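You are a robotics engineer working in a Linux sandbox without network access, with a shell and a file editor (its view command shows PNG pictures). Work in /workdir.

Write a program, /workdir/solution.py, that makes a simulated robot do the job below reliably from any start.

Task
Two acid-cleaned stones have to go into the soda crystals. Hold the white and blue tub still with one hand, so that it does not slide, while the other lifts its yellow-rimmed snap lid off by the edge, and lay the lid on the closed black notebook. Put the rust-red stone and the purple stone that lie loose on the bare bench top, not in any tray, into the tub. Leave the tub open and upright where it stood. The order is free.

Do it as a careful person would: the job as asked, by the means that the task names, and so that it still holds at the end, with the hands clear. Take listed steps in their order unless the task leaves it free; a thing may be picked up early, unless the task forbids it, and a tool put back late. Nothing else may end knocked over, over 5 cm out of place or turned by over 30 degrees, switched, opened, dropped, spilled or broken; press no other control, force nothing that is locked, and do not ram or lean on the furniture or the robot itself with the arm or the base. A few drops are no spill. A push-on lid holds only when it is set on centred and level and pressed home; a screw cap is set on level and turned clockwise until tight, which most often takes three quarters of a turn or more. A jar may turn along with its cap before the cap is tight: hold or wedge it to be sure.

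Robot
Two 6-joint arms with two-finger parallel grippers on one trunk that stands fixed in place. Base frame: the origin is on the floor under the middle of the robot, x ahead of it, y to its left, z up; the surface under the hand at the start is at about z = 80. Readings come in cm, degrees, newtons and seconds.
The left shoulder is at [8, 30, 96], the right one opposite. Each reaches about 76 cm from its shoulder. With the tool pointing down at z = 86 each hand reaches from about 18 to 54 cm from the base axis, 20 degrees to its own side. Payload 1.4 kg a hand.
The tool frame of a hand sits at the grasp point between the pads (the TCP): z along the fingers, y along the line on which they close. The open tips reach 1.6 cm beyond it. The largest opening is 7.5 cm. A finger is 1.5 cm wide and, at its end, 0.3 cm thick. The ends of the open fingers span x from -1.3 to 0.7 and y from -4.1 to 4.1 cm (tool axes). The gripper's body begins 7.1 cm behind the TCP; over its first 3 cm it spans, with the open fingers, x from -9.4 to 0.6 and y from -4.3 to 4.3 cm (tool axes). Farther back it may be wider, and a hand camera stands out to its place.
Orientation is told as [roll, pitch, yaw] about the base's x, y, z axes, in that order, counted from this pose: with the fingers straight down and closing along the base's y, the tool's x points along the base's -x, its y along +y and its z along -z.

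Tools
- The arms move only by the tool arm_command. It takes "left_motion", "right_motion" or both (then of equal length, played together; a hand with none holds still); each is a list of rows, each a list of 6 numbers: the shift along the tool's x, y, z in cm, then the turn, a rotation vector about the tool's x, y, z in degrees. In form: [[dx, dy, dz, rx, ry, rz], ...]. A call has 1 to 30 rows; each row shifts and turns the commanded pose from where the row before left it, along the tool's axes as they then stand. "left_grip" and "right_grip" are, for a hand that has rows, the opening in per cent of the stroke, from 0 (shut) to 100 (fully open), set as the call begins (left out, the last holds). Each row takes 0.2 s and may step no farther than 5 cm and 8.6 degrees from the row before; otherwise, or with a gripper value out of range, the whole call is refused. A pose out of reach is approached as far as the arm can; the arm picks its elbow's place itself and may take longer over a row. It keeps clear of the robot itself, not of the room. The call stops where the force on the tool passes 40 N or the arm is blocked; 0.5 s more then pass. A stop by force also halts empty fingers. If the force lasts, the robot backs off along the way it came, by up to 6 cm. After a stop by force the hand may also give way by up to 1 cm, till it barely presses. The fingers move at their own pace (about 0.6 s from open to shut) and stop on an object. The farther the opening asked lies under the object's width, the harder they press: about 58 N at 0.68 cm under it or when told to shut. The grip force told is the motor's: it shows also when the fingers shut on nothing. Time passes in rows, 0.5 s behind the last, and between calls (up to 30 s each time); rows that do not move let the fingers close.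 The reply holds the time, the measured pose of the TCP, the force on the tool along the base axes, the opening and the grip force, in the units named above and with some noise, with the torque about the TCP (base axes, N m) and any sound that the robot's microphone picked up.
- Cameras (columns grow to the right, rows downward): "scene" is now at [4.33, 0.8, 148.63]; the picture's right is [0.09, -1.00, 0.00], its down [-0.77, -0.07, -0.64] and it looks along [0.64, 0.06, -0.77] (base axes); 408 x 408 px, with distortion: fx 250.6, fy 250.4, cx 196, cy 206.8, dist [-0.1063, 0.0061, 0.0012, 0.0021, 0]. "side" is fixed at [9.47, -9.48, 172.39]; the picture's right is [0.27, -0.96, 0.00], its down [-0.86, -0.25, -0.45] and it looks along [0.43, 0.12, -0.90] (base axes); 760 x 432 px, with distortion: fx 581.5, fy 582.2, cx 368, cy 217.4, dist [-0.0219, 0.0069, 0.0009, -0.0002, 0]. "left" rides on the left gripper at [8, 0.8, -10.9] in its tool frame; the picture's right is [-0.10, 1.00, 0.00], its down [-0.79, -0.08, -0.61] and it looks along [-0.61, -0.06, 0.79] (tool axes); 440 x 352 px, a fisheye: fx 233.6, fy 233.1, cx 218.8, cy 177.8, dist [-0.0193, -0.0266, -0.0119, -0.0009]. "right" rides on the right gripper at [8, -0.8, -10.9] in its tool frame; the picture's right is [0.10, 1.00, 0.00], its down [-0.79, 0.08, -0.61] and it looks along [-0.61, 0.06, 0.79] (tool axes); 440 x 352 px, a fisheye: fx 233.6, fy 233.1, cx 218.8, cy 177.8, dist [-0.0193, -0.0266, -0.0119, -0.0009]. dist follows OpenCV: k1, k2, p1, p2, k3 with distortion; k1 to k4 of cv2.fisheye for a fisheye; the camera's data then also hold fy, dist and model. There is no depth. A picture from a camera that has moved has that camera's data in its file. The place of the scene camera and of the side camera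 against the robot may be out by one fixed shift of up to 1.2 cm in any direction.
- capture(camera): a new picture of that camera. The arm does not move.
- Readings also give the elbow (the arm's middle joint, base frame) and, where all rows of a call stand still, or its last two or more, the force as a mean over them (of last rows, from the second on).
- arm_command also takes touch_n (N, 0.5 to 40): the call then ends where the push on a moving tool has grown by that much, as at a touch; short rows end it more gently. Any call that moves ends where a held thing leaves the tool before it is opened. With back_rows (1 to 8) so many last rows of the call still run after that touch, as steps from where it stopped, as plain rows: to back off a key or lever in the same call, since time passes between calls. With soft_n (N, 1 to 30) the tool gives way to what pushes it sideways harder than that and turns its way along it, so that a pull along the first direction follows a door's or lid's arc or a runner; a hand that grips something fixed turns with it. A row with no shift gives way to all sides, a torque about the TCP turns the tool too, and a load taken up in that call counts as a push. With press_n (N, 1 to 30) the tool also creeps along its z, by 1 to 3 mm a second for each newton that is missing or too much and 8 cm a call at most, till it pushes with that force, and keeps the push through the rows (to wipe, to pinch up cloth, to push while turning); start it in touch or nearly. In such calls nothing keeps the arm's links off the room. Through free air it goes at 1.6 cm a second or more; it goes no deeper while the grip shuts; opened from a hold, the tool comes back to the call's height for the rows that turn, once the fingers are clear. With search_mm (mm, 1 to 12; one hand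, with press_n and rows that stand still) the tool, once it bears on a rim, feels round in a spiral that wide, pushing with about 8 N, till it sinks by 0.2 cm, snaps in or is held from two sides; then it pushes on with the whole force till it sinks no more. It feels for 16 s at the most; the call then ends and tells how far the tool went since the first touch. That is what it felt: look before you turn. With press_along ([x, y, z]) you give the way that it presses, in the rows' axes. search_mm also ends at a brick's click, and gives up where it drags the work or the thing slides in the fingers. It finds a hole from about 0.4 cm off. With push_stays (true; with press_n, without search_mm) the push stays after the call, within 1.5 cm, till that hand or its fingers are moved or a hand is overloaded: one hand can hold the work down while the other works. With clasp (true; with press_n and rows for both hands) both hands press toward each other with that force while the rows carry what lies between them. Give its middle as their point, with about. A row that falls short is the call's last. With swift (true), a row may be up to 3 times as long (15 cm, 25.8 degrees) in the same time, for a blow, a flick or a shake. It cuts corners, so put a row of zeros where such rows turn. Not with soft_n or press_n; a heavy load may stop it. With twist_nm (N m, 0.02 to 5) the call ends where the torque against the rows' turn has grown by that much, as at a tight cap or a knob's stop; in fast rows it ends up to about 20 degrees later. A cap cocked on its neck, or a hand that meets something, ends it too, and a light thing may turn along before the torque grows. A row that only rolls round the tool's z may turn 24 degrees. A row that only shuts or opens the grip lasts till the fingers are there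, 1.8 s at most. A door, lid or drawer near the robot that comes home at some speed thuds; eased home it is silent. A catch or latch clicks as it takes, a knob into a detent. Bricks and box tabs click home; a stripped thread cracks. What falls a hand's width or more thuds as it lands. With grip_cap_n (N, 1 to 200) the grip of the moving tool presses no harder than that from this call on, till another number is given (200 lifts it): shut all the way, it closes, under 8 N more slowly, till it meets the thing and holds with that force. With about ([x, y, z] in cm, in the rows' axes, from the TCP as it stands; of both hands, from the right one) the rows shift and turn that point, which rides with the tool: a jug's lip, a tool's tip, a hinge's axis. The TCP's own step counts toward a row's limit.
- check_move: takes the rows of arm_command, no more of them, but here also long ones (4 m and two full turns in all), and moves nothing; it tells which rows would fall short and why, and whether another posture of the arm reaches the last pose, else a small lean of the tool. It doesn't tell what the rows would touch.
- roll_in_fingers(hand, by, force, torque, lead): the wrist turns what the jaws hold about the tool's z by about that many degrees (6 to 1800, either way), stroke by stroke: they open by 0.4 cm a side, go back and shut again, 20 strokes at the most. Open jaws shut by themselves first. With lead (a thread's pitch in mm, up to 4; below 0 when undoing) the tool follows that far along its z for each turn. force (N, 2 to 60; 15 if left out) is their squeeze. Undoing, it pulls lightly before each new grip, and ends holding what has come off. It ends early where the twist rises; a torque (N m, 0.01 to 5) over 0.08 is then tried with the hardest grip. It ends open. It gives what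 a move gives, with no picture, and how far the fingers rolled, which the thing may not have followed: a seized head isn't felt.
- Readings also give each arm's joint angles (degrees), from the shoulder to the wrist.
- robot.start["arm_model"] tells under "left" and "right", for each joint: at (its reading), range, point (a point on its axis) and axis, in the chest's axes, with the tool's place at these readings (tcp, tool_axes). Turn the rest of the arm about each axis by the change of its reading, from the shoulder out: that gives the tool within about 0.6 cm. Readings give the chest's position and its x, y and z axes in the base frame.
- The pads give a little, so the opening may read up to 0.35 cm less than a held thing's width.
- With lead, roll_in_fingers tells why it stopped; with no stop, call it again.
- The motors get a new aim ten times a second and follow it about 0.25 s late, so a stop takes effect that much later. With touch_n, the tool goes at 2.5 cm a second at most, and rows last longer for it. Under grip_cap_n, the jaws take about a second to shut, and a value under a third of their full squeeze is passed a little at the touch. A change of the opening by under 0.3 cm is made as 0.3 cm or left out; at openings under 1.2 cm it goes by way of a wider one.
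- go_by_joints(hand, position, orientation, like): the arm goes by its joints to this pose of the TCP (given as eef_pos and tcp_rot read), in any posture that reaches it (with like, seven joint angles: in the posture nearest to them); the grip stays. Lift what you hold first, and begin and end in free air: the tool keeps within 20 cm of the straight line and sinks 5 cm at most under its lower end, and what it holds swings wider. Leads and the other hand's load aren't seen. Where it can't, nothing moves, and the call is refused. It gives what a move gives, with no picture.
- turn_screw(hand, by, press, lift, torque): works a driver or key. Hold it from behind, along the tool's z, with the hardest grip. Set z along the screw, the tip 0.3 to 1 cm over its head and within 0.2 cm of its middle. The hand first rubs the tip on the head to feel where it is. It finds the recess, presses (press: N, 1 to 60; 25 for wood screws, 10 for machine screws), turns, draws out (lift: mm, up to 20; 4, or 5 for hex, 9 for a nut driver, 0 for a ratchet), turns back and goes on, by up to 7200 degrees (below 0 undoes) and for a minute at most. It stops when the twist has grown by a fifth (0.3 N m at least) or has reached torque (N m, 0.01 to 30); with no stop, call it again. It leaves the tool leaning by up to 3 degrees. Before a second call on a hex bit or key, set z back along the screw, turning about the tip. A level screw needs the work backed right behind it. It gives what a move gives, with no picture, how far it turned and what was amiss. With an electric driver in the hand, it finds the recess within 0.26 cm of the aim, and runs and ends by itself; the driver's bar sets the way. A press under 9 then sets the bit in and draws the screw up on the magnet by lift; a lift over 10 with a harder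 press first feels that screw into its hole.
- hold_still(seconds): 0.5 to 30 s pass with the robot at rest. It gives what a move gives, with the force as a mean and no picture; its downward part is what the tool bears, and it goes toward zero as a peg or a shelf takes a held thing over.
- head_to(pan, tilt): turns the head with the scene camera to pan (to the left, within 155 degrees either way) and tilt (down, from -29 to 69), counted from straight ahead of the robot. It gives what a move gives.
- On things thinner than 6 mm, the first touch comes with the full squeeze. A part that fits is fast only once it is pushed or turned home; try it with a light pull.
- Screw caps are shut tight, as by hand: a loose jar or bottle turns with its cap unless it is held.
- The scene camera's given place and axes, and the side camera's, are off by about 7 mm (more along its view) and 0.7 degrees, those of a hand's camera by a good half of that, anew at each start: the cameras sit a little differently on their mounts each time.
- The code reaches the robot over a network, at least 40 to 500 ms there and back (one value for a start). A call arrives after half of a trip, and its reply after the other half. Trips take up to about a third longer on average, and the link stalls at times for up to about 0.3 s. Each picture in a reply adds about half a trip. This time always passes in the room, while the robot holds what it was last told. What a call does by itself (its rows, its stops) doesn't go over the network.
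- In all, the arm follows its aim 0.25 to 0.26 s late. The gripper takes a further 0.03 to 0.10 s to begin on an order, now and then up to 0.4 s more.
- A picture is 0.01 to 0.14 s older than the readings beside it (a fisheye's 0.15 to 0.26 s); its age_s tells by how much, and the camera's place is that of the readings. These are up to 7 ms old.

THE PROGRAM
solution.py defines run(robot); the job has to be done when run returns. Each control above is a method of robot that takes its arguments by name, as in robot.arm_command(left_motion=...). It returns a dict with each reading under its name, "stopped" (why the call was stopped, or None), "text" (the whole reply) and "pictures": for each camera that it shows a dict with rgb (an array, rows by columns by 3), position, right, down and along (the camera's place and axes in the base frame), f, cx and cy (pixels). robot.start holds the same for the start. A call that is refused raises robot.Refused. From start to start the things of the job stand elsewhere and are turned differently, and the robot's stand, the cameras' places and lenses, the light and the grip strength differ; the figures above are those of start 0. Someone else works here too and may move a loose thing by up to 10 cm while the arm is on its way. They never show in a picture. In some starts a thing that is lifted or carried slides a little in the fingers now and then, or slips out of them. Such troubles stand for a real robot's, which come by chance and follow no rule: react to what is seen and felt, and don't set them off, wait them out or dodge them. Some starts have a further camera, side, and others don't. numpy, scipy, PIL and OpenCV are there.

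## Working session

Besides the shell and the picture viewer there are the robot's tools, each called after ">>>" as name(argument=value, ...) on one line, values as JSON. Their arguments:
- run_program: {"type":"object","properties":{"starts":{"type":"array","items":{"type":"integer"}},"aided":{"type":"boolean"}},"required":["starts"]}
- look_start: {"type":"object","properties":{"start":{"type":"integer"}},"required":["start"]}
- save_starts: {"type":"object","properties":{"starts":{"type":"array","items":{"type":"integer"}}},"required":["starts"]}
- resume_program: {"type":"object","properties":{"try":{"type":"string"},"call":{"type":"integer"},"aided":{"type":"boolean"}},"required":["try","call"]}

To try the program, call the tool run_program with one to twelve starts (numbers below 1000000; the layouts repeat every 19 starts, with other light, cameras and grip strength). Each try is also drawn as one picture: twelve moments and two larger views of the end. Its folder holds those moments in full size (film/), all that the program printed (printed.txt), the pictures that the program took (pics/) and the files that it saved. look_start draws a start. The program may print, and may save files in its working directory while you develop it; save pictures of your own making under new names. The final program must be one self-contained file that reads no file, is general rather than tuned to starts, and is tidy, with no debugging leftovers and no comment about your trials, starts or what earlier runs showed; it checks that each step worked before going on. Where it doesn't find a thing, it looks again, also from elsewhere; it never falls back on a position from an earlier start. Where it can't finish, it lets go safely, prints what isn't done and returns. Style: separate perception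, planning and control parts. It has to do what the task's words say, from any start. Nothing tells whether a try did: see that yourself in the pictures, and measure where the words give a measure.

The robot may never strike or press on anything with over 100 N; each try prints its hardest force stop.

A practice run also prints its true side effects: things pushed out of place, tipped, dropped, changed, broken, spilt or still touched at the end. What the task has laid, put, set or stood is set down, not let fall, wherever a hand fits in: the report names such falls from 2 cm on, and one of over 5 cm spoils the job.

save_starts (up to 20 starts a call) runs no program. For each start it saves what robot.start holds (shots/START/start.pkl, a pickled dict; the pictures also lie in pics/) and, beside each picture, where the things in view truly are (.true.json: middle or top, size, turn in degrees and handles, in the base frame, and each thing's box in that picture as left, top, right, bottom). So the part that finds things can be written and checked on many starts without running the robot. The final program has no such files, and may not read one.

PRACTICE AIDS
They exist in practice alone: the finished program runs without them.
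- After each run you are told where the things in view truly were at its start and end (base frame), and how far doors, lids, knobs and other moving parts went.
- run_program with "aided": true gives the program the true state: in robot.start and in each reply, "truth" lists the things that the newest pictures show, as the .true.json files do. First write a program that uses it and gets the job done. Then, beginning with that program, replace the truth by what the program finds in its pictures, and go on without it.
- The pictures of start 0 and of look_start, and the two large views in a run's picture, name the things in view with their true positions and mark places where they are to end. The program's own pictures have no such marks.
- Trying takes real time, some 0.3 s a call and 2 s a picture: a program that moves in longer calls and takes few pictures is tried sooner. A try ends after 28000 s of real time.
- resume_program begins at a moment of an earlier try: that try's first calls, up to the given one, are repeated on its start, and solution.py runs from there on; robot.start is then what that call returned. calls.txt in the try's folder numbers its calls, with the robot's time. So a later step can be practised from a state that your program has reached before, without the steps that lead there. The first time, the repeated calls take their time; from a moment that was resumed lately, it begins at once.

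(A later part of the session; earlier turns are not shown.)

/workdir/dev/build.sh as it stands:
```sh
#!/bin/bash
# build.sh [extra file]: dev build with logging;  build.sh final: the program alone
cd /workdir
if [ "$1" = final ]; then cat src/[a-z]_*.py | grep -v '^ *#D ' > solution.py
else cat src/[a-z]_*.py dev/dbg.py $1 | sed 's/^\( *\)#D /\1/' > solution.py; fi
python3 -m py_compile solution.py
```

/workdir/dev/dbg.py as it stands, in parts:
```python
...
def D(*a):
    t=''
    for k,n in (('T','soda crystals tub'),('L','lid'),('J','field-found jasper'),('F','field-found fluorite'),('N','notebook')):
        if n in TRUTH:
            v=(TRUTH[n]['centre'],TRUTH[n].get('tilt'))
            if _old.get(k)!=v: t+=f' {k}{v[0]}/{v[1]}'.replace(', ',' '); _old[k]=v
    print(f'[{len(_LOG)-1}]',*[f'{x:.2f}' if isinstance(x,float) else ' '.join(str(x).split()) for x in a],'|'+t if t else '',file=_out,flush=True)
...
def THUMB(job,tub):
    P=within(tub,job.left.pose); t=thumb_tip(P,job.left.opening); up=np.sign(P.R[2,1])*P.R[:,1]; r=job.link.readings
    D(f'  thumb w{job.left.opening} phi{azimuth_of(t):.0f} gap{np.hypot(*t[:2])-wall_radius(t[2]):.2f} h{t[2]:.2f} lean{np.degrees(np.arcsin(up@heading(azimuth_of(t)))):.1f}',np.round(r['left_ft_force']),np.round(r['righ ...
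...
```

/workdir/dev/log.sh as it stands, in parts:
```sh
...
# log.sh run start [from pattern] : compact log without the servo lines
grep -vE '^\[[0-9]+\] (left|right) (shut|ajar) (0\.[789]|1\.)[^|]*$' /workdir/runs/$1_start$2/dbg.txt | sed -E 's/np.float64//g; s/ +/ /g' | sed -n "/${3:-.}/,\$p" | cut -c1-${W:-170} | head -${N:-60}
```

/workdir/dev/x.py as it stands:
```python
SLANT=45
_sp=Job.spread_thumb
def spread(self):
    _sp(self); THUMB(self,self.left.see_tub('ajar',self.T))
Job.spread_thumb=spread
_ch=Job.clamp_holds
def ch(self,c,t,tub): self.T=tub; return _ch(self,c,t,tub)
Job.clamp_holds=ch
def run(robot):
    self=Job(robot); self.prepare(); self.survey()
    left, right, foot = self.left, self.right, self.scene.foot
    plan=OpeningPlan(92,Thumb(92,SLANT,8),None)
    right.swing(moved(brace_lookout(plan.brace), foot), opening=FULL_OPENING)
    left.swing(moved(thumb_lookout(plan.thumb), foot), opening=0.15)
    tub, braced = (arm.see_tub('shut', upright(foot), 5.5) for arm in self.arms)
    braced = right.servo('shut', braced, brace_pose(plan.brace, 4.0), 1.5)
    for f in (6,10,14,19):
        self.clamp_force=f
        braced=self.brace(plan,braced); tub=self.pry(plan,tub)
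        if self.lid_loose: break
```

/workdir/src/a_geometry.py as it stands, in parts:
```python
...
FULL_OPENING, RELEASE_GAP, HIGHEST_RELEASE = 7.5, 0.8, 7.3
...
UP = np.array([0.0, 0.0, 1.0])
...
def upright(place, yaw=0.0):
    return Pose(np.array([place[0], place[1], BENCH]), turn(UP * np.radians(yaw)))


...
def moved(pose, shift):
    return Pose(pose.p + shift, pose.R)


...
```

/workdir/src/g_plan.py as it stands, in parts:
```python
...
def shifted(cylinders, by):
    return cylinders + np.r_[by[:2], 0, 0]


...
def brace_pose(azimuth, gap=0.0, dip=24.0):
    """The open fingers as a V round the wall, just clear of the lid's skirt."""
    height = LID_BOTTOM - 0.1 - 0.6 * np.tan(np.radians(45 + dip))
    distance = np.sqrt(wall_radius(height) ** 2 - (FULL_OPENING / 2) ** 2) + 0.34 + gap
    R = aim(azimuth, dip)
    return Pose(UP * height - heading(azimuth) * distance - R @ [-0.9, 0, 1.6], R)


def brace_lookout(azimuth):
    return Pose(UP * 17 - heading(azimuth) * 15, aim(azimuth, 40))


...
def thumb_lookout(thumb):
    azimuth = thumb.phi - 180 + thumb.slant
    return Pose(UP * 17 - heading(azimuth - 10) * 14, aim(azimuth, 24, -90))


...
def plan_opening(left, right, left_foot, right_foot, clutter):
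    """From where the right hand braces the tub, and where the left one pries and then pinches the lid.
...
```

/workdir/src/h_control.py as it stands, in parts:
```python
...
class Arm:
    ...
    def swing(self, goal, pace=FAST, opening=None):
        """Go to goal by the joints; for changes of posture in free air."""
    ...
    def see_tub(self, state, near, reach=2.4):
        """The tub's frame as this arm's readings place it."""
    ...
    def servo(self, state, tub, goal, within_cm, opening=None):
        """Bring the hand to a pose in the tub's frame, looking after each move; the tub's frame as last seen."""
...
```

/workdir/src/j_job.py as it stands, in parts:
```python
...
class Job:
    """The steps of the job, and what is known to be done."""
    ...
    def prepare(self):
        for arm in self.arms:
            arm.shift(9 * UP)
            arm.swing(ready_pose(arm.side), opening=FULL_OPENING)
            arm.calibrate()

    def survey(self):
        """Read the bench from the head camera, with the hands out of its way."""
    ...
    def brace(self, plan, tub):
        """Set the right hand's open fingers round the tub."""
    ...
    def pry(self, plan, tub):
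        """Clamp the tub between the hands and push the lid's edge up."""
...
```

>>> run_program(starts=[2,3,12], aided=true)

```text
start 2: the program ran to its end; ended at 139 s after 131 calls; force stops 0; side effects: none; picture: runs/045_start2/film.png
truly, at the start (base frame, cm): soda crystals tub middle [42.9, -0.4, 85.4], turned 160.0 degrees; field-found jasper middle [56.8, -21.0, 81.4], turned -24.0 degrees; field-found fluorite middle [57.6, 2.6, 81.4], turned 76.0 degrees; notebook middle [47.0, 30.0, 80.6], turned -90.0 degrees; red agate geode middle [66.5, 30.5, 81.9], turned -90.0 degrees; green stilbite note middle [66.2, 23.4, 80.8], its own corners [[64.0, 26.4, 80.8], [63.9, 20.6, 80.8], [69.1, 21.7, 80.8], [68.8, 25.5, 80.8]], 100% lying open; dark blue dyed geode half middle [66.1, 39.9, 81.7], turned -90.0 degrees; peach stilbite on basalt middle [66.8, 23.2, 82.0], turned -90.0 degrees; narrow geode half middle [67.6, 33.2, 81.7], turned -90.0 degrees; lid middle [42.9, -0.4, 90.6], turned 160.0 degrees; pink geodes note middle [67.5, 40.3, 80.8], its own corners [[64.6, 42.6, 80.8], [65.4, 37.7, 80.8], [69.7, 37.7, 80.8], [70.5, 42.6, 80.8]], 100% lying open; steel pin magnet middle [69.0, -24.0, 81.3], turned -90.0 degrees; green bismuth note middle [67.4, 17.0, 80.8], its own corners [[65.1, 19.3, 80.9], [64.6, 15.1, 80.8], [69.8, 14.3, 80.8], [69.6, 19.8, 80.8]], 100% lying open; nail brush middle [66.0, -46.0, 81.7], turned -80.0 degrees; teal dyed geode half middle [68.7, 42.2, 81.7], turned -90.0 degrees; bismuth crystal middle [67.2, 15.6, 81.6], turned -90.0 degrees
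truly, at the end (base frame, cm): soda crystals tub middle [42.7, -0.2, 85.4], turned 160.0 degrees; field-found jasper middle [56.8, -21.0, 81.4], turned -24.0 degrees; field-found fluorite middle [57.6, 2.6, 81.4], turned 76.0 degrees; lid middle [42.7, -0.2, 90.7], turned 159.0 degrees; notebook middle [47.0, 30.0, 80.6], turned -90.0 degrees; big amethyst cluster middle [66.2, 7.7, 82.9], turned -90.0 degrees; bismuth crystal middle [67.2, 15.6, 81.6], turned -90.0 degrees; green bismuth note middle [67.4, 17.0, 80.8], its own corners [[65.1, 19.3, 80.9], [64.6, 15.1, 80.8], [69.8, 14.3, 80.8], [69.6, 19.8, 80.8]], 100% lying open; long dark amethyst middle [70.5, 10.9, 82.4], turned -90.0 degrees; porcelain streak plate middle [69.0, -12.0, 80.3], turned -90.0 degrees; pale amethyst middle [70.9, 5.9, 82.9], turned -90.0 degrees; green stilbite note middle [66.2, 23.4, 80.8], its own corners [[64.0, 26.4, 80.8], [63.9, 20.6, 80.8], [69.1, 21.7, 80.8], [68.8, 25.5, 80.8]], 100% lying open; peach stilbite on basalt middle [66.8, 23.2, 82.0], turned -90.0 degrees; alabaster slab middle [70.9, 17.0, 81.4], turned -90.0 degrees; green magnesite note middle [72.3, 18.1, 80.8], its own corners [[69.3, 20.3, 80.9], [70.0, 15.6, 80.8], [74.0, 14.8, 80.8], [74.9, 20.7, 80.8]], 100% lying open; white magnesite slab middle [73.3, 17.5, 81.5], turned -90.0 degrees

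start 3: the program ran to its end; ended at 194 s after 171 calls; force stops 0; side effects: none; picture: runs/045_start3/film.png
truly, at the start (base frame, cm): soda crystals tub middle [43.7, 14.2, 85.4], turned 67.0 degrees; field-found jasper middle [49.1, -1.0, 81.4], turned 33.0 degrees; field-found fluorite middle [67.0, -2.7, 81.4], turned 14.0 degrees; notebook middle [52.0, 35.0, 80.6], turned -90.0 degrees; lid middle [43.7, 14.2, 90.6], turned 67.0 degrees; microfibre cloth middle [53.1, -55.1, 80.3], its own corners [[36.5, -38.1, 80.3], [36.3, -70.5, 80.4], [68.6, -71.3, 80.3], [68.8, -39.0, 80.5]], 100% lying open; green stilbite note middle [71.2, 28.4, 80.8], its own corners [[69.0, 31.4, 80.8], [68.9, 25.6, 80.8], [74.1, 26.7, 80.8], [73.8, 30.5, 80.8]], 100% lying open; peach stilbite on basalt middle [71.8, 28.2, 82.0], turned -90.0 degrees; red agate geode middle [71.5, 35.5, 81.9], turned -90.0 degrees; nail brush middle [71.0, -41.0, 81.7], turned -80.0 degrees; green bismuth note middle [72.4, 22.0, 80.8], its own corners [[70.1, 24.3, 80.9], [69.6, 20.1, 80.8], [74.8, 19.3, 80.8], [74.6, 24.8, 80.8]], 100% lying open; narrow geode half middle [72.6, 38.2, 81.7], turned -90.0 degrees; bismuth crystal middle [72.2, 20.6, 81.6], turned -90.0 degrees; dark blue dyed geode half middle [71.1, 44.9, 81.7], turned -90.0 degrees; big amethyst cluster middle [71.2, 12.7, 82.9], turned -90.0 degrees; pink geodes note middle [72.5, 45.3, 80.8], its own corners [[69.6, 47.6, 80.8], [70.4, 42.7, 80.8], [74.7, 42.7, 80.8], [75.5, 47.6, 80.8]], 100% lying open
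truly, at the end (base frame, cm): soda crystals tub middle [43.8, 13.8, 85.4], turned 61.0 degrees; field-found jasper middle [49.1, -1.0, 81.4], turned 33.0 degrees; field-found fluorite middle [67.0, -2.7, 81.4], turned 14.0 degrees; lid middle [43.8, 13.8, 90.7], turned 61.0 degrees; notebook middle [52.0, 35.0, 80.6], turned -90.0 degrees; big amethyst cluster middle [71.2, 12.7, 82.9], turned -90.0 degrees; green stilbite note middle [71.2, 28.4, 80.8], its own corners [[69.0, 31.4, 80.8], [68.9, 25.6, 80.8], [74.1, 26.7, 80.8], [73.8, 30.5, 80.8]], 100% lying open; peach stilbite on basalt middle [71.8, 28.2, 82.0], turned -90.0 degrees; green bismuth note middle [72.4, 22.0, 80.8], its own corners [[70.1, 24.3, 80.9], [69.6, 20.1, 80.8], [74.8, 19.3, 80.8], [74.6, 24.8, 80.8]], 100% lying open; bismuth crystal middle [72.2, 20.6, 81.6], turned -90.0 degrees; red agate geode middle [71.5, 35.5, 81.9], turned -90.0 degrees; pale amethyst middle [75.9, 10.9, 82.9], turned -90.0 degrees; alabaster slab middle [75.9, 22.0, 81.4], turned -90.0 degrees; long dark amethyst middle [75.5, 15.9, 82.4], turned -90.0 degrees; narrow geode half middle [72.6, 38.2, 81.7], turned -90.0 degrees; green magnesite note middle [77.3, 23.1, 80.8], its own corners [[74.3, 25.3, 80.9], [75.0, 20.6, 80.8], [79.0, 19.8, 80.8], [79.9, 25.7, 80.8]], 100% lying open

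start 12: the program ran to its end; ended at 184 s after 195 calls; force stops 0; side effects: soda tub is still touched; picture: runs/045_start12/film.png
truly, at the start (base frame, cm): soda crystals tub middle [44.1, 16.7, 85.4], turned 76.0 degrees; field-found jasper middle [37.5, -9.1, 81.4], turned -104.0 degrees; field-found fluorite middle [52.9, -5.7, 81.4], turned 117.0 degrees; notebook middle [47.0, 35.0, 80.6], turned -90.0 degrees; lid middle [44.1, 16.7, 90.6], turned 76.0 degrees; microfibre cloth middle [48.1, -55.1, 80.3], its own corners [[31.5, -38.1, 80.3], [31.3, -70.5, 80.4], [63.6, -71.3, 80.3], [63.8, -39.0, 80.5]], 100% lying open; green stilbite note middle [66.2, 28.4, 80.8], its own corners [[64.0, 31.4, 80.8], [63.9, 25.6, 80.8], [69.1, 26.7, 80.8], [68.8, 30.5, 80.8]], 100% lying open; peach stilbite on basalt middle [66.8, 28.2, 82.0], turned -90.0 degrees; red agate geode middle [66.5, 35.5, 81.9], turned -90.0 degrees; small bismuth bar middle [65.3, 19.9, 81.2], turned -90.0 degrees; nail brush middle [66.0, -41.0, 81.7], turned -80.0 degrees; green bismuth note middle [67.4, 22.0, 80.8], its own corners [[65.1, 24.3, 80.9], [64.6, 20.1, 80.8], [69.8, 19.3, 80.8], [69.6, 24.8, 80.8]], 100% lying open; narrow geode half middle [67.6, 38.2, 81.7], turned -90.0 degrees; bismuth crystal middle [67.2, 20.6, 81.6], turned -90.0 degrees; dark blue dyed geode half middle [66.1, 44.9, 81.7], turned -90.0 degrees; steel pin magnet middle [69.0, -19.0, 81.3], turned -90.0 degrees
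truly, at the end (base frame, cm): soda crystals tub middle [44.4, 16.0, 85.4], turned 69.0 degrees; field-found jasper middle [37.5, -9.1, 81.4], turned -104.0 degrees; field-found fluorite middle [52.9, -5.7, 81.4], turned 117.0 degrees; lid middle [44.4, 16.0, 90.6], turned 69.0 degrees; notebook middle [47.0, 35.0, 80.6], turned -90.0 degrees; small bismuth bar middle [65.3, 19.9, 81.2], turned -90.0 degrees; big amethyst cluster middle [66.2, 12.7, 82.9], turned -90.0 degrees; green stilbite note middle [66.2, 28.4, 80.8], its own corners [[64.0, 31.4, 80.8], [63.9, 25.6, 80.8], [69.1, 26.7, 80.8], [68.8, 30.5, 80.8]], 100% lying open; peach stilbite on basalt middle [66.8, 28.2, 82.0], turned -90.0 degrees; green bismuth note middle [67.4, 22.0, 80.8], its own corners [[65.1, 24.3, 80.9], [64.6, 20.1, 80.8], [69.8, 19.3, 80.8], [69.6, 24.8, 80.8]], 100% lying open; bismuth crystal middle [67.2, 20.6, 81.6], turned -90.0 degrees; red agate geode middle [66.5, 35.5, 81.9], turned -90.0 degrees; narrow geode half middle [67.6, 38.2, 81.7], turned -90.0 degrees; pale amethyst middle [70.9, 10.9, 82.9], turned -90.0 degrees; alabaster slab middle [70.9, 22.0, 81.4], turned -90.0 degrees; long dark amethyst middle [70.5, 15.9, 82.4], turned -90.0 degrees
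```

```bash
cd /workdir && for s in 2 3 12; do grep -E "thumb w|pried|SHORT|STOP" runs/045_start$s/dbg.txt | sed -E 's/\|.*//; s/\[[0-9]+\] +//; s/ +/ /g; s/thumb //; s/\[ /[/g; s/\] \[.*/]/' | paste - - - - | cut -f2- | cut -c1-170; echo; done; sed -i 's/^SLANT=30/SLANT=45/' dev/x.py; dev/build.sh dev/x.py
```

```text
w0.08 phi93 gap0.09 h8.64 lean6.4 [-1. 4. 1.]	pried 6 2.50 	w2.47 phi95 gap0.18 h7.85 lean5.5 [-1. 3. -3.]
w0.11 phi91 gap0.08 h8.86 lean7.2 [-2. 8. -1.]	pried 10 2.50 	w2.43 phi94 gap0.22 h7.98 lean7.0 [-1. 8. -3.]
w0.11 phi91 gap0.00 h8.53 lean7.3 [2. 11. -2.]	pried heard: pop 14 1.80 	w1.79 phi92 gap0.21 h8.53 lean6.6 [-0. 12. -4.]

w0.15 phi91 gap0.10 h8.74 lean7.8 [-1. 5. -2.]	pried 6 2.50 	w2.44 phi89 gap0.11 h8.55 lean9.1 [1. 4. -2.]
w0.11 phi92 gap0.13 h8.79 lean7.5 [-2. 8. 1.]	pried 10 2.50 	w2.48 phi96 gap0.11 h7.87 lean5.7 [-0. 7. -4.]
w0.15 phi92 gap0.10 h8.81 lean6.6 [-0. 10. -2.]	pried 14 2.50 	w2.55 phi97 gap0.13 h7.78 lean6.4 [-0. 11. -4.]
w0.07 phi93 gap0.06 h8.87 lean6.6 [1. 16. -2.]	pried heard: pop 19 1.45 	w1.41 phi95 gap0.13 h8.67 lean5.5 [-0. 15. -3.]

w0.12 phi93 gap0.09 h8.62 lean6.5 [2. 4. -3.]	pried 6 2.50 	w2.48 phi96 gap0.15 h7.68 lean6.0 [-1. 4. -4.]
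w0.2 phi92 gap0.04 h8.66 lean7.0 [-1. 8. 1.]	pried 10 2.50 	w2.51 phi94 gap0.12 h7.80 lean7.6 [0. 8. -4.]
w0.05 phi92 gap0.03 h8.93 lean6.8 [2. 12. -2.]	pried 14 2.50 	w2.54 phi93 gap0.16 h7.98 lean8.4 [-0. 9. -3.]
w0.03 phi91 gap0.02 h8.80 lean8.1 [-0. 16. 0.]	pried 19 2.50 	w2.5 phi92 gap0.22 h8.10 lean9.8 [0. 14. -4.]
```

```bash
cd /workdir && cat > dev/x.py <<'E'
_sp=Job.spread_thumb
def spread(self):
    _sp(self); THUMB(self,self.left.see_tub('ajar',self.T))
Job.spread_thumb=spread
_ch=Job.clamp_holds
def ch(self,c,t,tub):
    self.T=tub; c.pushes=(c.pushes[0]+self.U*UP,c.pushes[1]+(0.1-self.Dn)*UP); return _ch(self,c,t,tub)
Job.clamp_holds=ch
def run(robot):
    self=Job(robot); self.prepare(); self.survey()
    left, right, foot = self.left, self.right, self.scene.foot
    clutter = shifted(self.scene.clutter, -foot)
    plan = plan_opening(left.kinematics, right.kinematics, foot, foot, clutter)
    right.swing(moved(brace_lookout(plan.brace), foot), opening=FULL_OPENING)
    left.swing(moved(thumb_lookout(plan.thumb), foot), opening=0.15)
    tub, braced = (arm.see_tub('shut', upright(foot), 5.5) for arm in self.arms)
    plan = plan_opening(left.kinematics, right.kinematics, tub.p, braced.p, clutter); D(plan)
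    braced = right.servo('shut', braced, brace_pose(plan.brace, 4.0), 1.5)
    for f,self.U,self.Dn in ((17,.15,.3),(24,0,.1),(24,.15,.3),(30,0,.1),(30,.15,.3)):
        self.clamp_force=f; D('VAR',f,self.U,self.Dn)
        braced=self.brace(plan,braced); tub=self.pry(plan,tub)
        if self.lid_loose: break
E
dev/build.sh dev/x.py; cat > dev/pry.sh <<'E'
#!/bin/bash
r=$1; shift
for s in "$@"; do echo "== $s"; grep -E "VAR|Plan|thumb w|pried|SHORT|STOP" /workdir/runs/${r}_start$s/dbg.txt | sed -E 's/\| T\[[^/]*\/([0-9]+).*/tilt\1/; s/\|.*//; s/^\[[0-9]+\] +//; s/ +/ /g; s/thumb w[0-9.]+ //; s/\[ /[/g; s/gap/g/; s/lean/l/; s/\. / /g; s/\.\]/]/g; s/\] \[/][/' | awk '/VAR|Plan/{printf "\n"} {printf "%s| ",$0}' | cut -c1-${W:-260}; echo; done
E
chmod +x dev/pry.sh
```

```text
(no output)
```

>>> run_program(starts=[12,6], aided=true)

```text
start 12: the program ran to its end; ended at 89 s after 93 calls; force stops 0; side effects: soda tub is still touched; picture: runs/046_start12/film.png
truly, at the start (base frame, cm): soda crystals tub middle [44.1, 16.7, 85.4], turned 76.0 degrees; field-found jasper middle [37.5, -9.1, 81.4], turned -104.0 degrees; field-found fluorite middle [52.9, -5.7, 81.4], turned 117.0 degrees; notebook middle [47.0, 35.0, 80.6], turned -90.0 degrees; lid middle [44.1, 16.7, 90.6], turned 76.0 degrees; microfibre cloth middle [48.1, -55.1, 80.3], its own corners [[31.5, -38.1, 80.3], [31.3, -70.5, 80.4], [63.6, -71.3, 80.3], [63.8, -39.0, 80.5]], 100% lying open; green stilbite note middle [66.2, 28.4, 80.8], its own corners [[64.0, 31.4, 80.8], [63.9, 25.6, 80.8], [69.1, 26.7, 80.8], [68.8, 30.5, 80.8]], 100% lying open; peach stilbite on basalt middle [66.8, 28.2, 82.0], turned -90.0 degrees; red agate geode middle [66.5, 35.5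, 81.9], turned -90.0 degrees; small bismuth bar middle [65.3, 19.9, 81.2], turned -90.0 degrees; nail brush middle [66.0, -41.0, 81.7], turned -80.0 degrees; green bismuth note middle [67.4, 22.0, 80.8], its own corners [[65.1, 24.3, 80.9], [64.6, 20.1, 80.8], [69.8, 19.3, 80.8], [69.6, 24.8, 80.8]], 100% lying open; narrow geode half middle [67.6, 38.2, 81.7], turned -90.0 degrees; bismuth crystal middle [67.2, 20.6, 81.6], turned -90.0 degrees; dark blue dyed geode half middle [66.1, 44.9, 81.7], turned -90.0 degrees; steel pin magnet middle [69.0, -19.0, 81.3], turned -90.0 degrees
truly, at the end (base frame, cm): soda crystals tub middle [44.1, 16.0, 85.4], turned 75.0 degrees; field-found jasper middle [37.5, -9.1, 81.4], turned -104.0 degrees; field-found fluorite middle [52.9, -5.7, 81.4], turned 117.0 degrees; lid middle [44.2, 16.0, 90.7], turned 75.0 degrees; notebook middle [47.0, 35.0, 80.6], turned -90.0 degrees; small bismuth bar middle [65.3, 19.9, 81.2], turned -90.0 degrees; big amethyst cluster middle [66.2, 12.7, 82.9], turned -90.0 degrees; green stilbite note middle [66.2, 28.4, 80.8], its own corners [[64.0, 31.4, 80.8], [63.9, 25.6, 80.8], [69.1, 26.7, 80.8], [68.8, 30.5, 80.8]], 100% lying open; peach stilbite on basalt middle [66.8, 28.2, 82.0], turned -90.0 degrees; green bismuth note middle [67.4, 22.0, 80.8], its own corners [[65.1, 24.3, 80.9], [64.6, 20.1, 80.8], [69.8, 19.3, 80.8], [69.6, 24.8, 80.8]], 100% lying open; bismuth crystal middle [67.2, 20.6, 81.6], turned -90.0 degrees; red agate geode middle [66.5, 35.5, 81.9], turned -90.0 degrees; pale amethyst middle [70.9, 10.9, 82.9], turned -90.0 degrees; narrow geode half middle [67.6, 38.2, 81.7], turned -90.0 degrees; alabaster slab middle [70.9, 22.0, 81.4], turned -90.0 degrees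; long dark amethyst middle [70.5, 15.9, 82.4], turned -90.0 degrees

start 6: the program crashed; ended at 59 s after 56 calls; force stops 0; side effects: none; picture: runs/046_start6/film.png
truly, at the start (base frame, cm): soda crystals tub middle [64.0, 15.7, 85.4], turned 73.0 degrees; field-found jasper middle [58.4, 1.6, 81.4], turned 88.0 degrees; field-found fluorite middle [68.9, -12.8, 81.4], turned 9.0 degrees; notebook middle [57.0, 35.0, 80.6], turned -90.0 degrees; lid middle [64.0, 15.7, 90.6], turned 73.0 degrees; microfibre cloth middle [58.1, -55.1, 80.3], its own corners [[41.5, -38.1, 80.3], [41.3, -70.5, 80.4], [73.6, -71.3, 80.3], [73.8, -39.0, 80.5]], 100% lying open; green stilbite note middle [76.2, 28.4, 80.8], its own corners [[74.0, 31.4, 80.8], [73.9, 25.6, 80.8], [79.1, 26.7, 80.8], [78.8, 30.5, 80.8]], 100% lying open; small bismuth bar middle [75.3, 19.9, 81.2], turned -90.0 degrees; peach stilbite on basalt middle [76.8, 28.2, 82.0], turned -90.0 degrees; red agate geode middle [76.5, 35.5, 81.9], turned -90.0 degrees; nail brush middle [76.0, -41.0, 81.7], turned -80.0 degrees; green bismuth note middle [77.4, 22.0, 80.8], its own corners [[75.1, 24.3, 80.9], [74.6, 20.1, 80.8], [79.8, 19.3, 80.8], [79.6, 24.8, 80.8]], 100% lying open; narrow geode half middle [77.6, 38.2, 81.7], turned -90.0 degrees; bismuth crystal middle [77.2, 20.6, 81.6], turned -90.0 degrees; dark blue dyed geode half middle [76.1, 44.9, 81.7], turned -90.0 degrees; big amethyst cluster middle [76.2, 12.7, 82.9], turned -90.0 degrees
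truly, at the end (base frame, cm): soda crystals tub middle [63.7, 15.8, 85.4], turned 76.0 degrees; field-found jasper middle [58.4, 1.6, 81.4], turned 88.0 degrees; field-found fluorite middle [68.9, -12.8, 81.4], turned 9.0 degrees; lid middle [63.7, 15.8, 90.6], turned 76.0 degrees; small bismuth bar middle [75.3, 19.9, 81.2], turned -90.0 degrees; peach stilbite on basalt middle [76.8, 28.2, 82.0], turned -90.0 degrees; green stilbite note middle [76.2, 28.4, 80.8], its own corners [[74.0, 31.4, 80.8], [73.9, 25.6, 80.8], [79.1, 26.7, 80.8], [78.8, 30.5, 80.8]], 100% lying open; green bismuth note middle [77.4, 22.0, 80.8], its own corners [[75.1, 24.3, 80.9], [74.6, 20.1, 80.8], [79.8, 19.3, 80.8], [79.6, 24.8, 80.8]], 100% lying open; bismuth crystal middle [77.2, 20.6, 81.6], turned -90.0 degrees; big amethyst cluster middle [76.2, 12.7, 82.9], turned -90.0 degrees; notebook middle [57.0, 35.0, 80.6], turned -90.0 degrees; red agate geode middle [76.5, 35.5, 81.9], turned -90.0 degrees; alabaster slab middle [80.9, 22.0, 81.4], turned -90.0 degrees; long dark amethyst middle [80.5, 15.9, 82.4], turned -90.0 degrees; green magnesite note middle [82.3, 23.1, 80.8], its own corners [[79.3, 25.3, 80.9], [80.0, 20.6, 80.8], [84.0, 19.8, 80.8], [84.9, 25.7, 80.8]], 100% lying open; blue agate slice middle [81.4, 31.5, 81.1], turned -90.0 degrees
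Traceback (most recent call last):
  File "solution.py", line 1487, in run
    braced=self.brace(plan,braced); tub=self.pry(plan,tub)
                                        ~~~~~~~~^^^^^^^^^^
  File "solution.py", line 1207, in pry
    if self.clamp_holds(clamp, plan.thumb, tub):
       ~~~~~~~~~~~~~~~~^^^^^^^^^^^^^^^^^^^^^^^^
  File "solution.py", line 1473, in ch
    self.T=tub; c.pushes=(c.pushes[0]+self.U*UP,c.pushes[1]+(0.1-self.Dn)*UP); return _ch(self,c,t,tub)
                                                                                      ~~~^^^^^^^^^^^^^^
  File "solution.py", line 1182, in clamp_holds
    clamped = self.left.see_tub("shut", tub)
  File "solution.py", line 1056, in see_tub
    raise Trouble(f"the {self.side} hand doesn't see the tub where it stood")
<run_path>.Trouble: the left hand doesn't see the tub where it stood
```

```bash
cd /workdir && dev/pry.sh 046 12 6
```

```text
== 12

OpeningPlan(brace=92, thumb=Thumb(phi=92, slant=30, dip=8), pinch=Pinch(phi=108, dip=8)) | 
VAR 17 0.15 0.30 | phi92 g0.04 h8.91 l7.3 [-0 7 -1][-0 -9 2] | phi93 g0.01 h8.90 l9.0 [0 13 -3][1 -14 4] | 
VAR 24 0 0.10 | phi91 g0.03 h8.90 l7.4 [-1 11 0][1 -12 1] | phi91 g-0.03 h8.93 l8.4 [1 22 1][0 -21 2] | pried heard: pop 24 1.45 tilt0| phi92 g0.14 h8.88 l7.5 [-1 20 -2][2 -20 4] | 

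== 6

OpeningPlan(brace=64, thumb=Thumb(phi=76, slant=45, dip=8), pinch=Pinch(phi=108, dip=8)) | 
VAR 17 0.15 0.30 | phi72 g-0.14 h9.34 l8.7 [2 6 -1][-10 -10 3] | 
```

```bash
cd /workdir && ls src dev && wc -l src/* && cat src/a_* src/b_*
```

```text
dev:
base0.py
base1.py
build.sh
cam.py
caps.py
data.py
dbg.py
kin.py
last.sh
lib.py
log.sh
mk.sh
multi.py
pry.sh
sheet.py
stat.py
sub.py
t1.py
t10.py
t11.py
t12.py
t13.py
t14.py
t15.py
t16.py
t17.py
t18.py
t19.py
t2.py
t20.py
t21.py
t22.py
t23.py
t24.py
t25.py
t26.py
t27.py
t28.py
t29.py
t3.py
t4.py
t5.py
t6.py
t7.py
t8.py
t9.py
tubfit.py
x.py
xp.py

src:
a_geometry.py
b_view.py
c_bench.py
d_tub.py
f_kin.py
g_plan.py
h_control.py
j_job.py
   97 src/a_geometry.py
   49 src/b_view.py
  213 src/c_bench.py
  194 src/d_tub.py
  116 src/f_kin.py
  228 src/g_plan.py
  191 src/h_control.py
  342 src/j_job.py
 1430 total
"""Open the soda tub with two hands, lay its lid on the notebook and put the two loose stones in.

Lengths are in cm, angles in degrees and forces in N unless a name says otherwise.
"""
from collections import namedtuple
from functools import cache
from itertools import product

import cv2
import numpy as np
from scipy import ndimage
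from scipy.optimize import least_squares
from scipy.spatial.transform import Rotation

# ======================================================================================
# The things of the job, and geometry
# ======================================================================================

BENCH = 80.0
TUB_HEIGHT, TUB_FOOT_R, TUB_RIM_R = 10.7, 5.0, 5.53
STRIPE_HEIGHT = 9.5
LID_R, LID_BOTTOM, LID_TOP = 5.84, 10.23, 11.08
NOTEBOOK_HALF, NOTEBOOK_TOP = (10.5, 7.75), 1.3
STONE_HEIGHT, STONE_R = 2.8, 2.05
STONES = ("rust-red stone", "purple stone")
FULL_OPENING, RELEASE_GAP, HIGHEST_RELEASE = 7.5, 0.8, 7.3
HELD_STONE = np.array([-0.1, 0.0, 0.7])  # its middle, in tool axes
HAND_CAMERA = np.array([8.0, 0.0, -10.9])  # in tool axes
LID_AHEAD = 7.0  # from the TCP to the middle of the held lid
UP = np.array([0.0, 0.0, 1.0])

Pose = namedtuple("Pose", "p R")


class Trouble(Exception):
    """A step did not work out."""


def unit(v):
    return np.asarray(v, float) / np.linalg.norm(v)


def turn(vector):
    """Rotation matrix of a rotation vector in radians."""
    return cv2.Rodrigues(np.asarray(vector, float))[0]


def turn_vector(matrix):
    return Rotation.from_matrix(matrix).as_rotvec()


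def heading(azimuth):
    a = np.radians(azimuth)
    return np.stack([np.cos(a), np.sin(a), 0 * a], -1)


def azimuth_of(v):
    return np.degrees(np.arctan2(v[1], v[0]))


def flat_distance(a, b):
    return np.linalg.norm((np.asarray(a)[..., :2] - np.asarray(b)[..., :2]), axis=-1)


def aim(azimuth, dip, roll=0.0):
    """Tool axes with the fingers pointing along azimuth, dip below level; roll 0 has the camera below."""
    ahead, c, s = heading(azimuth), np.cos(np.radians(dip)), np.sin(np.radians(dip))
    z, x = ahead * c - UP * s, -ahead * s - UP * c
    return np.c_[x, np.cross(z, x), z] @ turn([0, 0, np.radians(roll)])


def upright(place, yaw=0.0):
    return Pose(np.array([place[0], place[1], BENCH]), turn(UP * np.radians(yaw)))


def levelled(pose):
    """The frame with the same origin and z axis, but not turned about it."""
    return Pose(pose.p, turn(np.cross(UP, pose.R[:, 2])))


def moved(pose, shift):
    return Pose(pose.p + shift, pose.R)


def within(frame, pose):
    """A pose given in the base frame, as seen from frame."""
    return Pose((pose.p - frame.p) @ frame.R, frame.R.T @ pose.R)


def placed(frame, pose):
    """A pose given in frame, as seen from the base."""
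    return Pose(frame.p + frame.R @ pose.p, frame.R @ pose.R)


def wall_radius(height):
    return TUB_FOOT_R + (TUB_RIM_R - TUB_FOOT_R) * height / TUB_HEIGHT


# ======================================================================================
# Perception
# ======================================================================================

class View:
    """A picture with the place and lens of its camera."""

    def __init__(self, picture, shift=0.0):
        self.rgb = np.asarray(picture["rgb"]).astype(np.float32)
        self.p = np.array(picture["position"], float) + shift
        self.R = Rotation.from_matrix(np.c_[picture["right"], picture["down"], picture["along"]]).as_matrix()
        self.focal = np.array([picture["f"], picture.get("fy", picture["f"])])
        self.centre = np.array([picture["cx"], picture["cy"]])
        self.dist = np.r_[picture.get("dist", []), np.zeros(5)]
        self.fisheye = picture.get("model") == "fisheye"

    def project(self, points):
        """Pixels of base-frame points; what lies outside the lens's field lands outside the picture."""
        local, k = (np.asarray(points, float) - self.p) @ self.R, self.dist
        x, y, z = local[..., 0], local[..., 1], local[..., 2]
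        radius = np.hypot(x, y) + 1e-9
        angle = np.arctan2(radius, z)
        if self.fisheye:
            a2 = angle ** 2
            gain = angle * (1 + a2 * (k[0] + a2 * (k[1] + a2 * (k[2] + a2 * k[3])))) / radius
            u, v = x * gain, y * gain
        else:
            x, y = x / np.maximum(z, 1e-3), y / np.maximum(z, 1e-3)
            r2 = np.minimum(x * x + y * y, 4.0)
            gain = 1 + r2 * (k[0] + r2 * (k[1] + r2 * k[4]))
            u = x * gain + 2 * k[2] * x * y + k[3] * (r2 + 2 * x * x)
            v = y * gain + k[2] * (r2 + 2 * y * y) + 2 * k[3] * x * y
        pixels = np.stack([u, v], -1) * self.focal + self.centre
        return np.where((angle < 1.0)[..., None], pixels, -99.0)

    def sees(self, pixels, border=3):
        size = np.array(self.rgb.shape[1::-1])
        return ((pixels > border) & (pixels < size - 1 - border)).all(-1)


def sample(image, pixels):
    """Values of image at an array of (column, row) pairs; zero outside."""
    pixels = np.asarray(pixels, np.float32)
    flat = pixels.reshape(-1, 2)
    flat = np.vstack([flat, np.zeros((-len(flat) % 512, 2), np.float32)]).reshape(-1, 512, 2)
    values = cv2.remap(image, flat[..., 0], flat[..., 1], cv2.INTER_LINEAR, borderMode=cv2.BORDER_CONSTANT)
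    return values.reshape((-1,) + image.shape[2:])[:pixels.size // 2].reshape(pixels.shape[:-1] + image.shape[2:])
```

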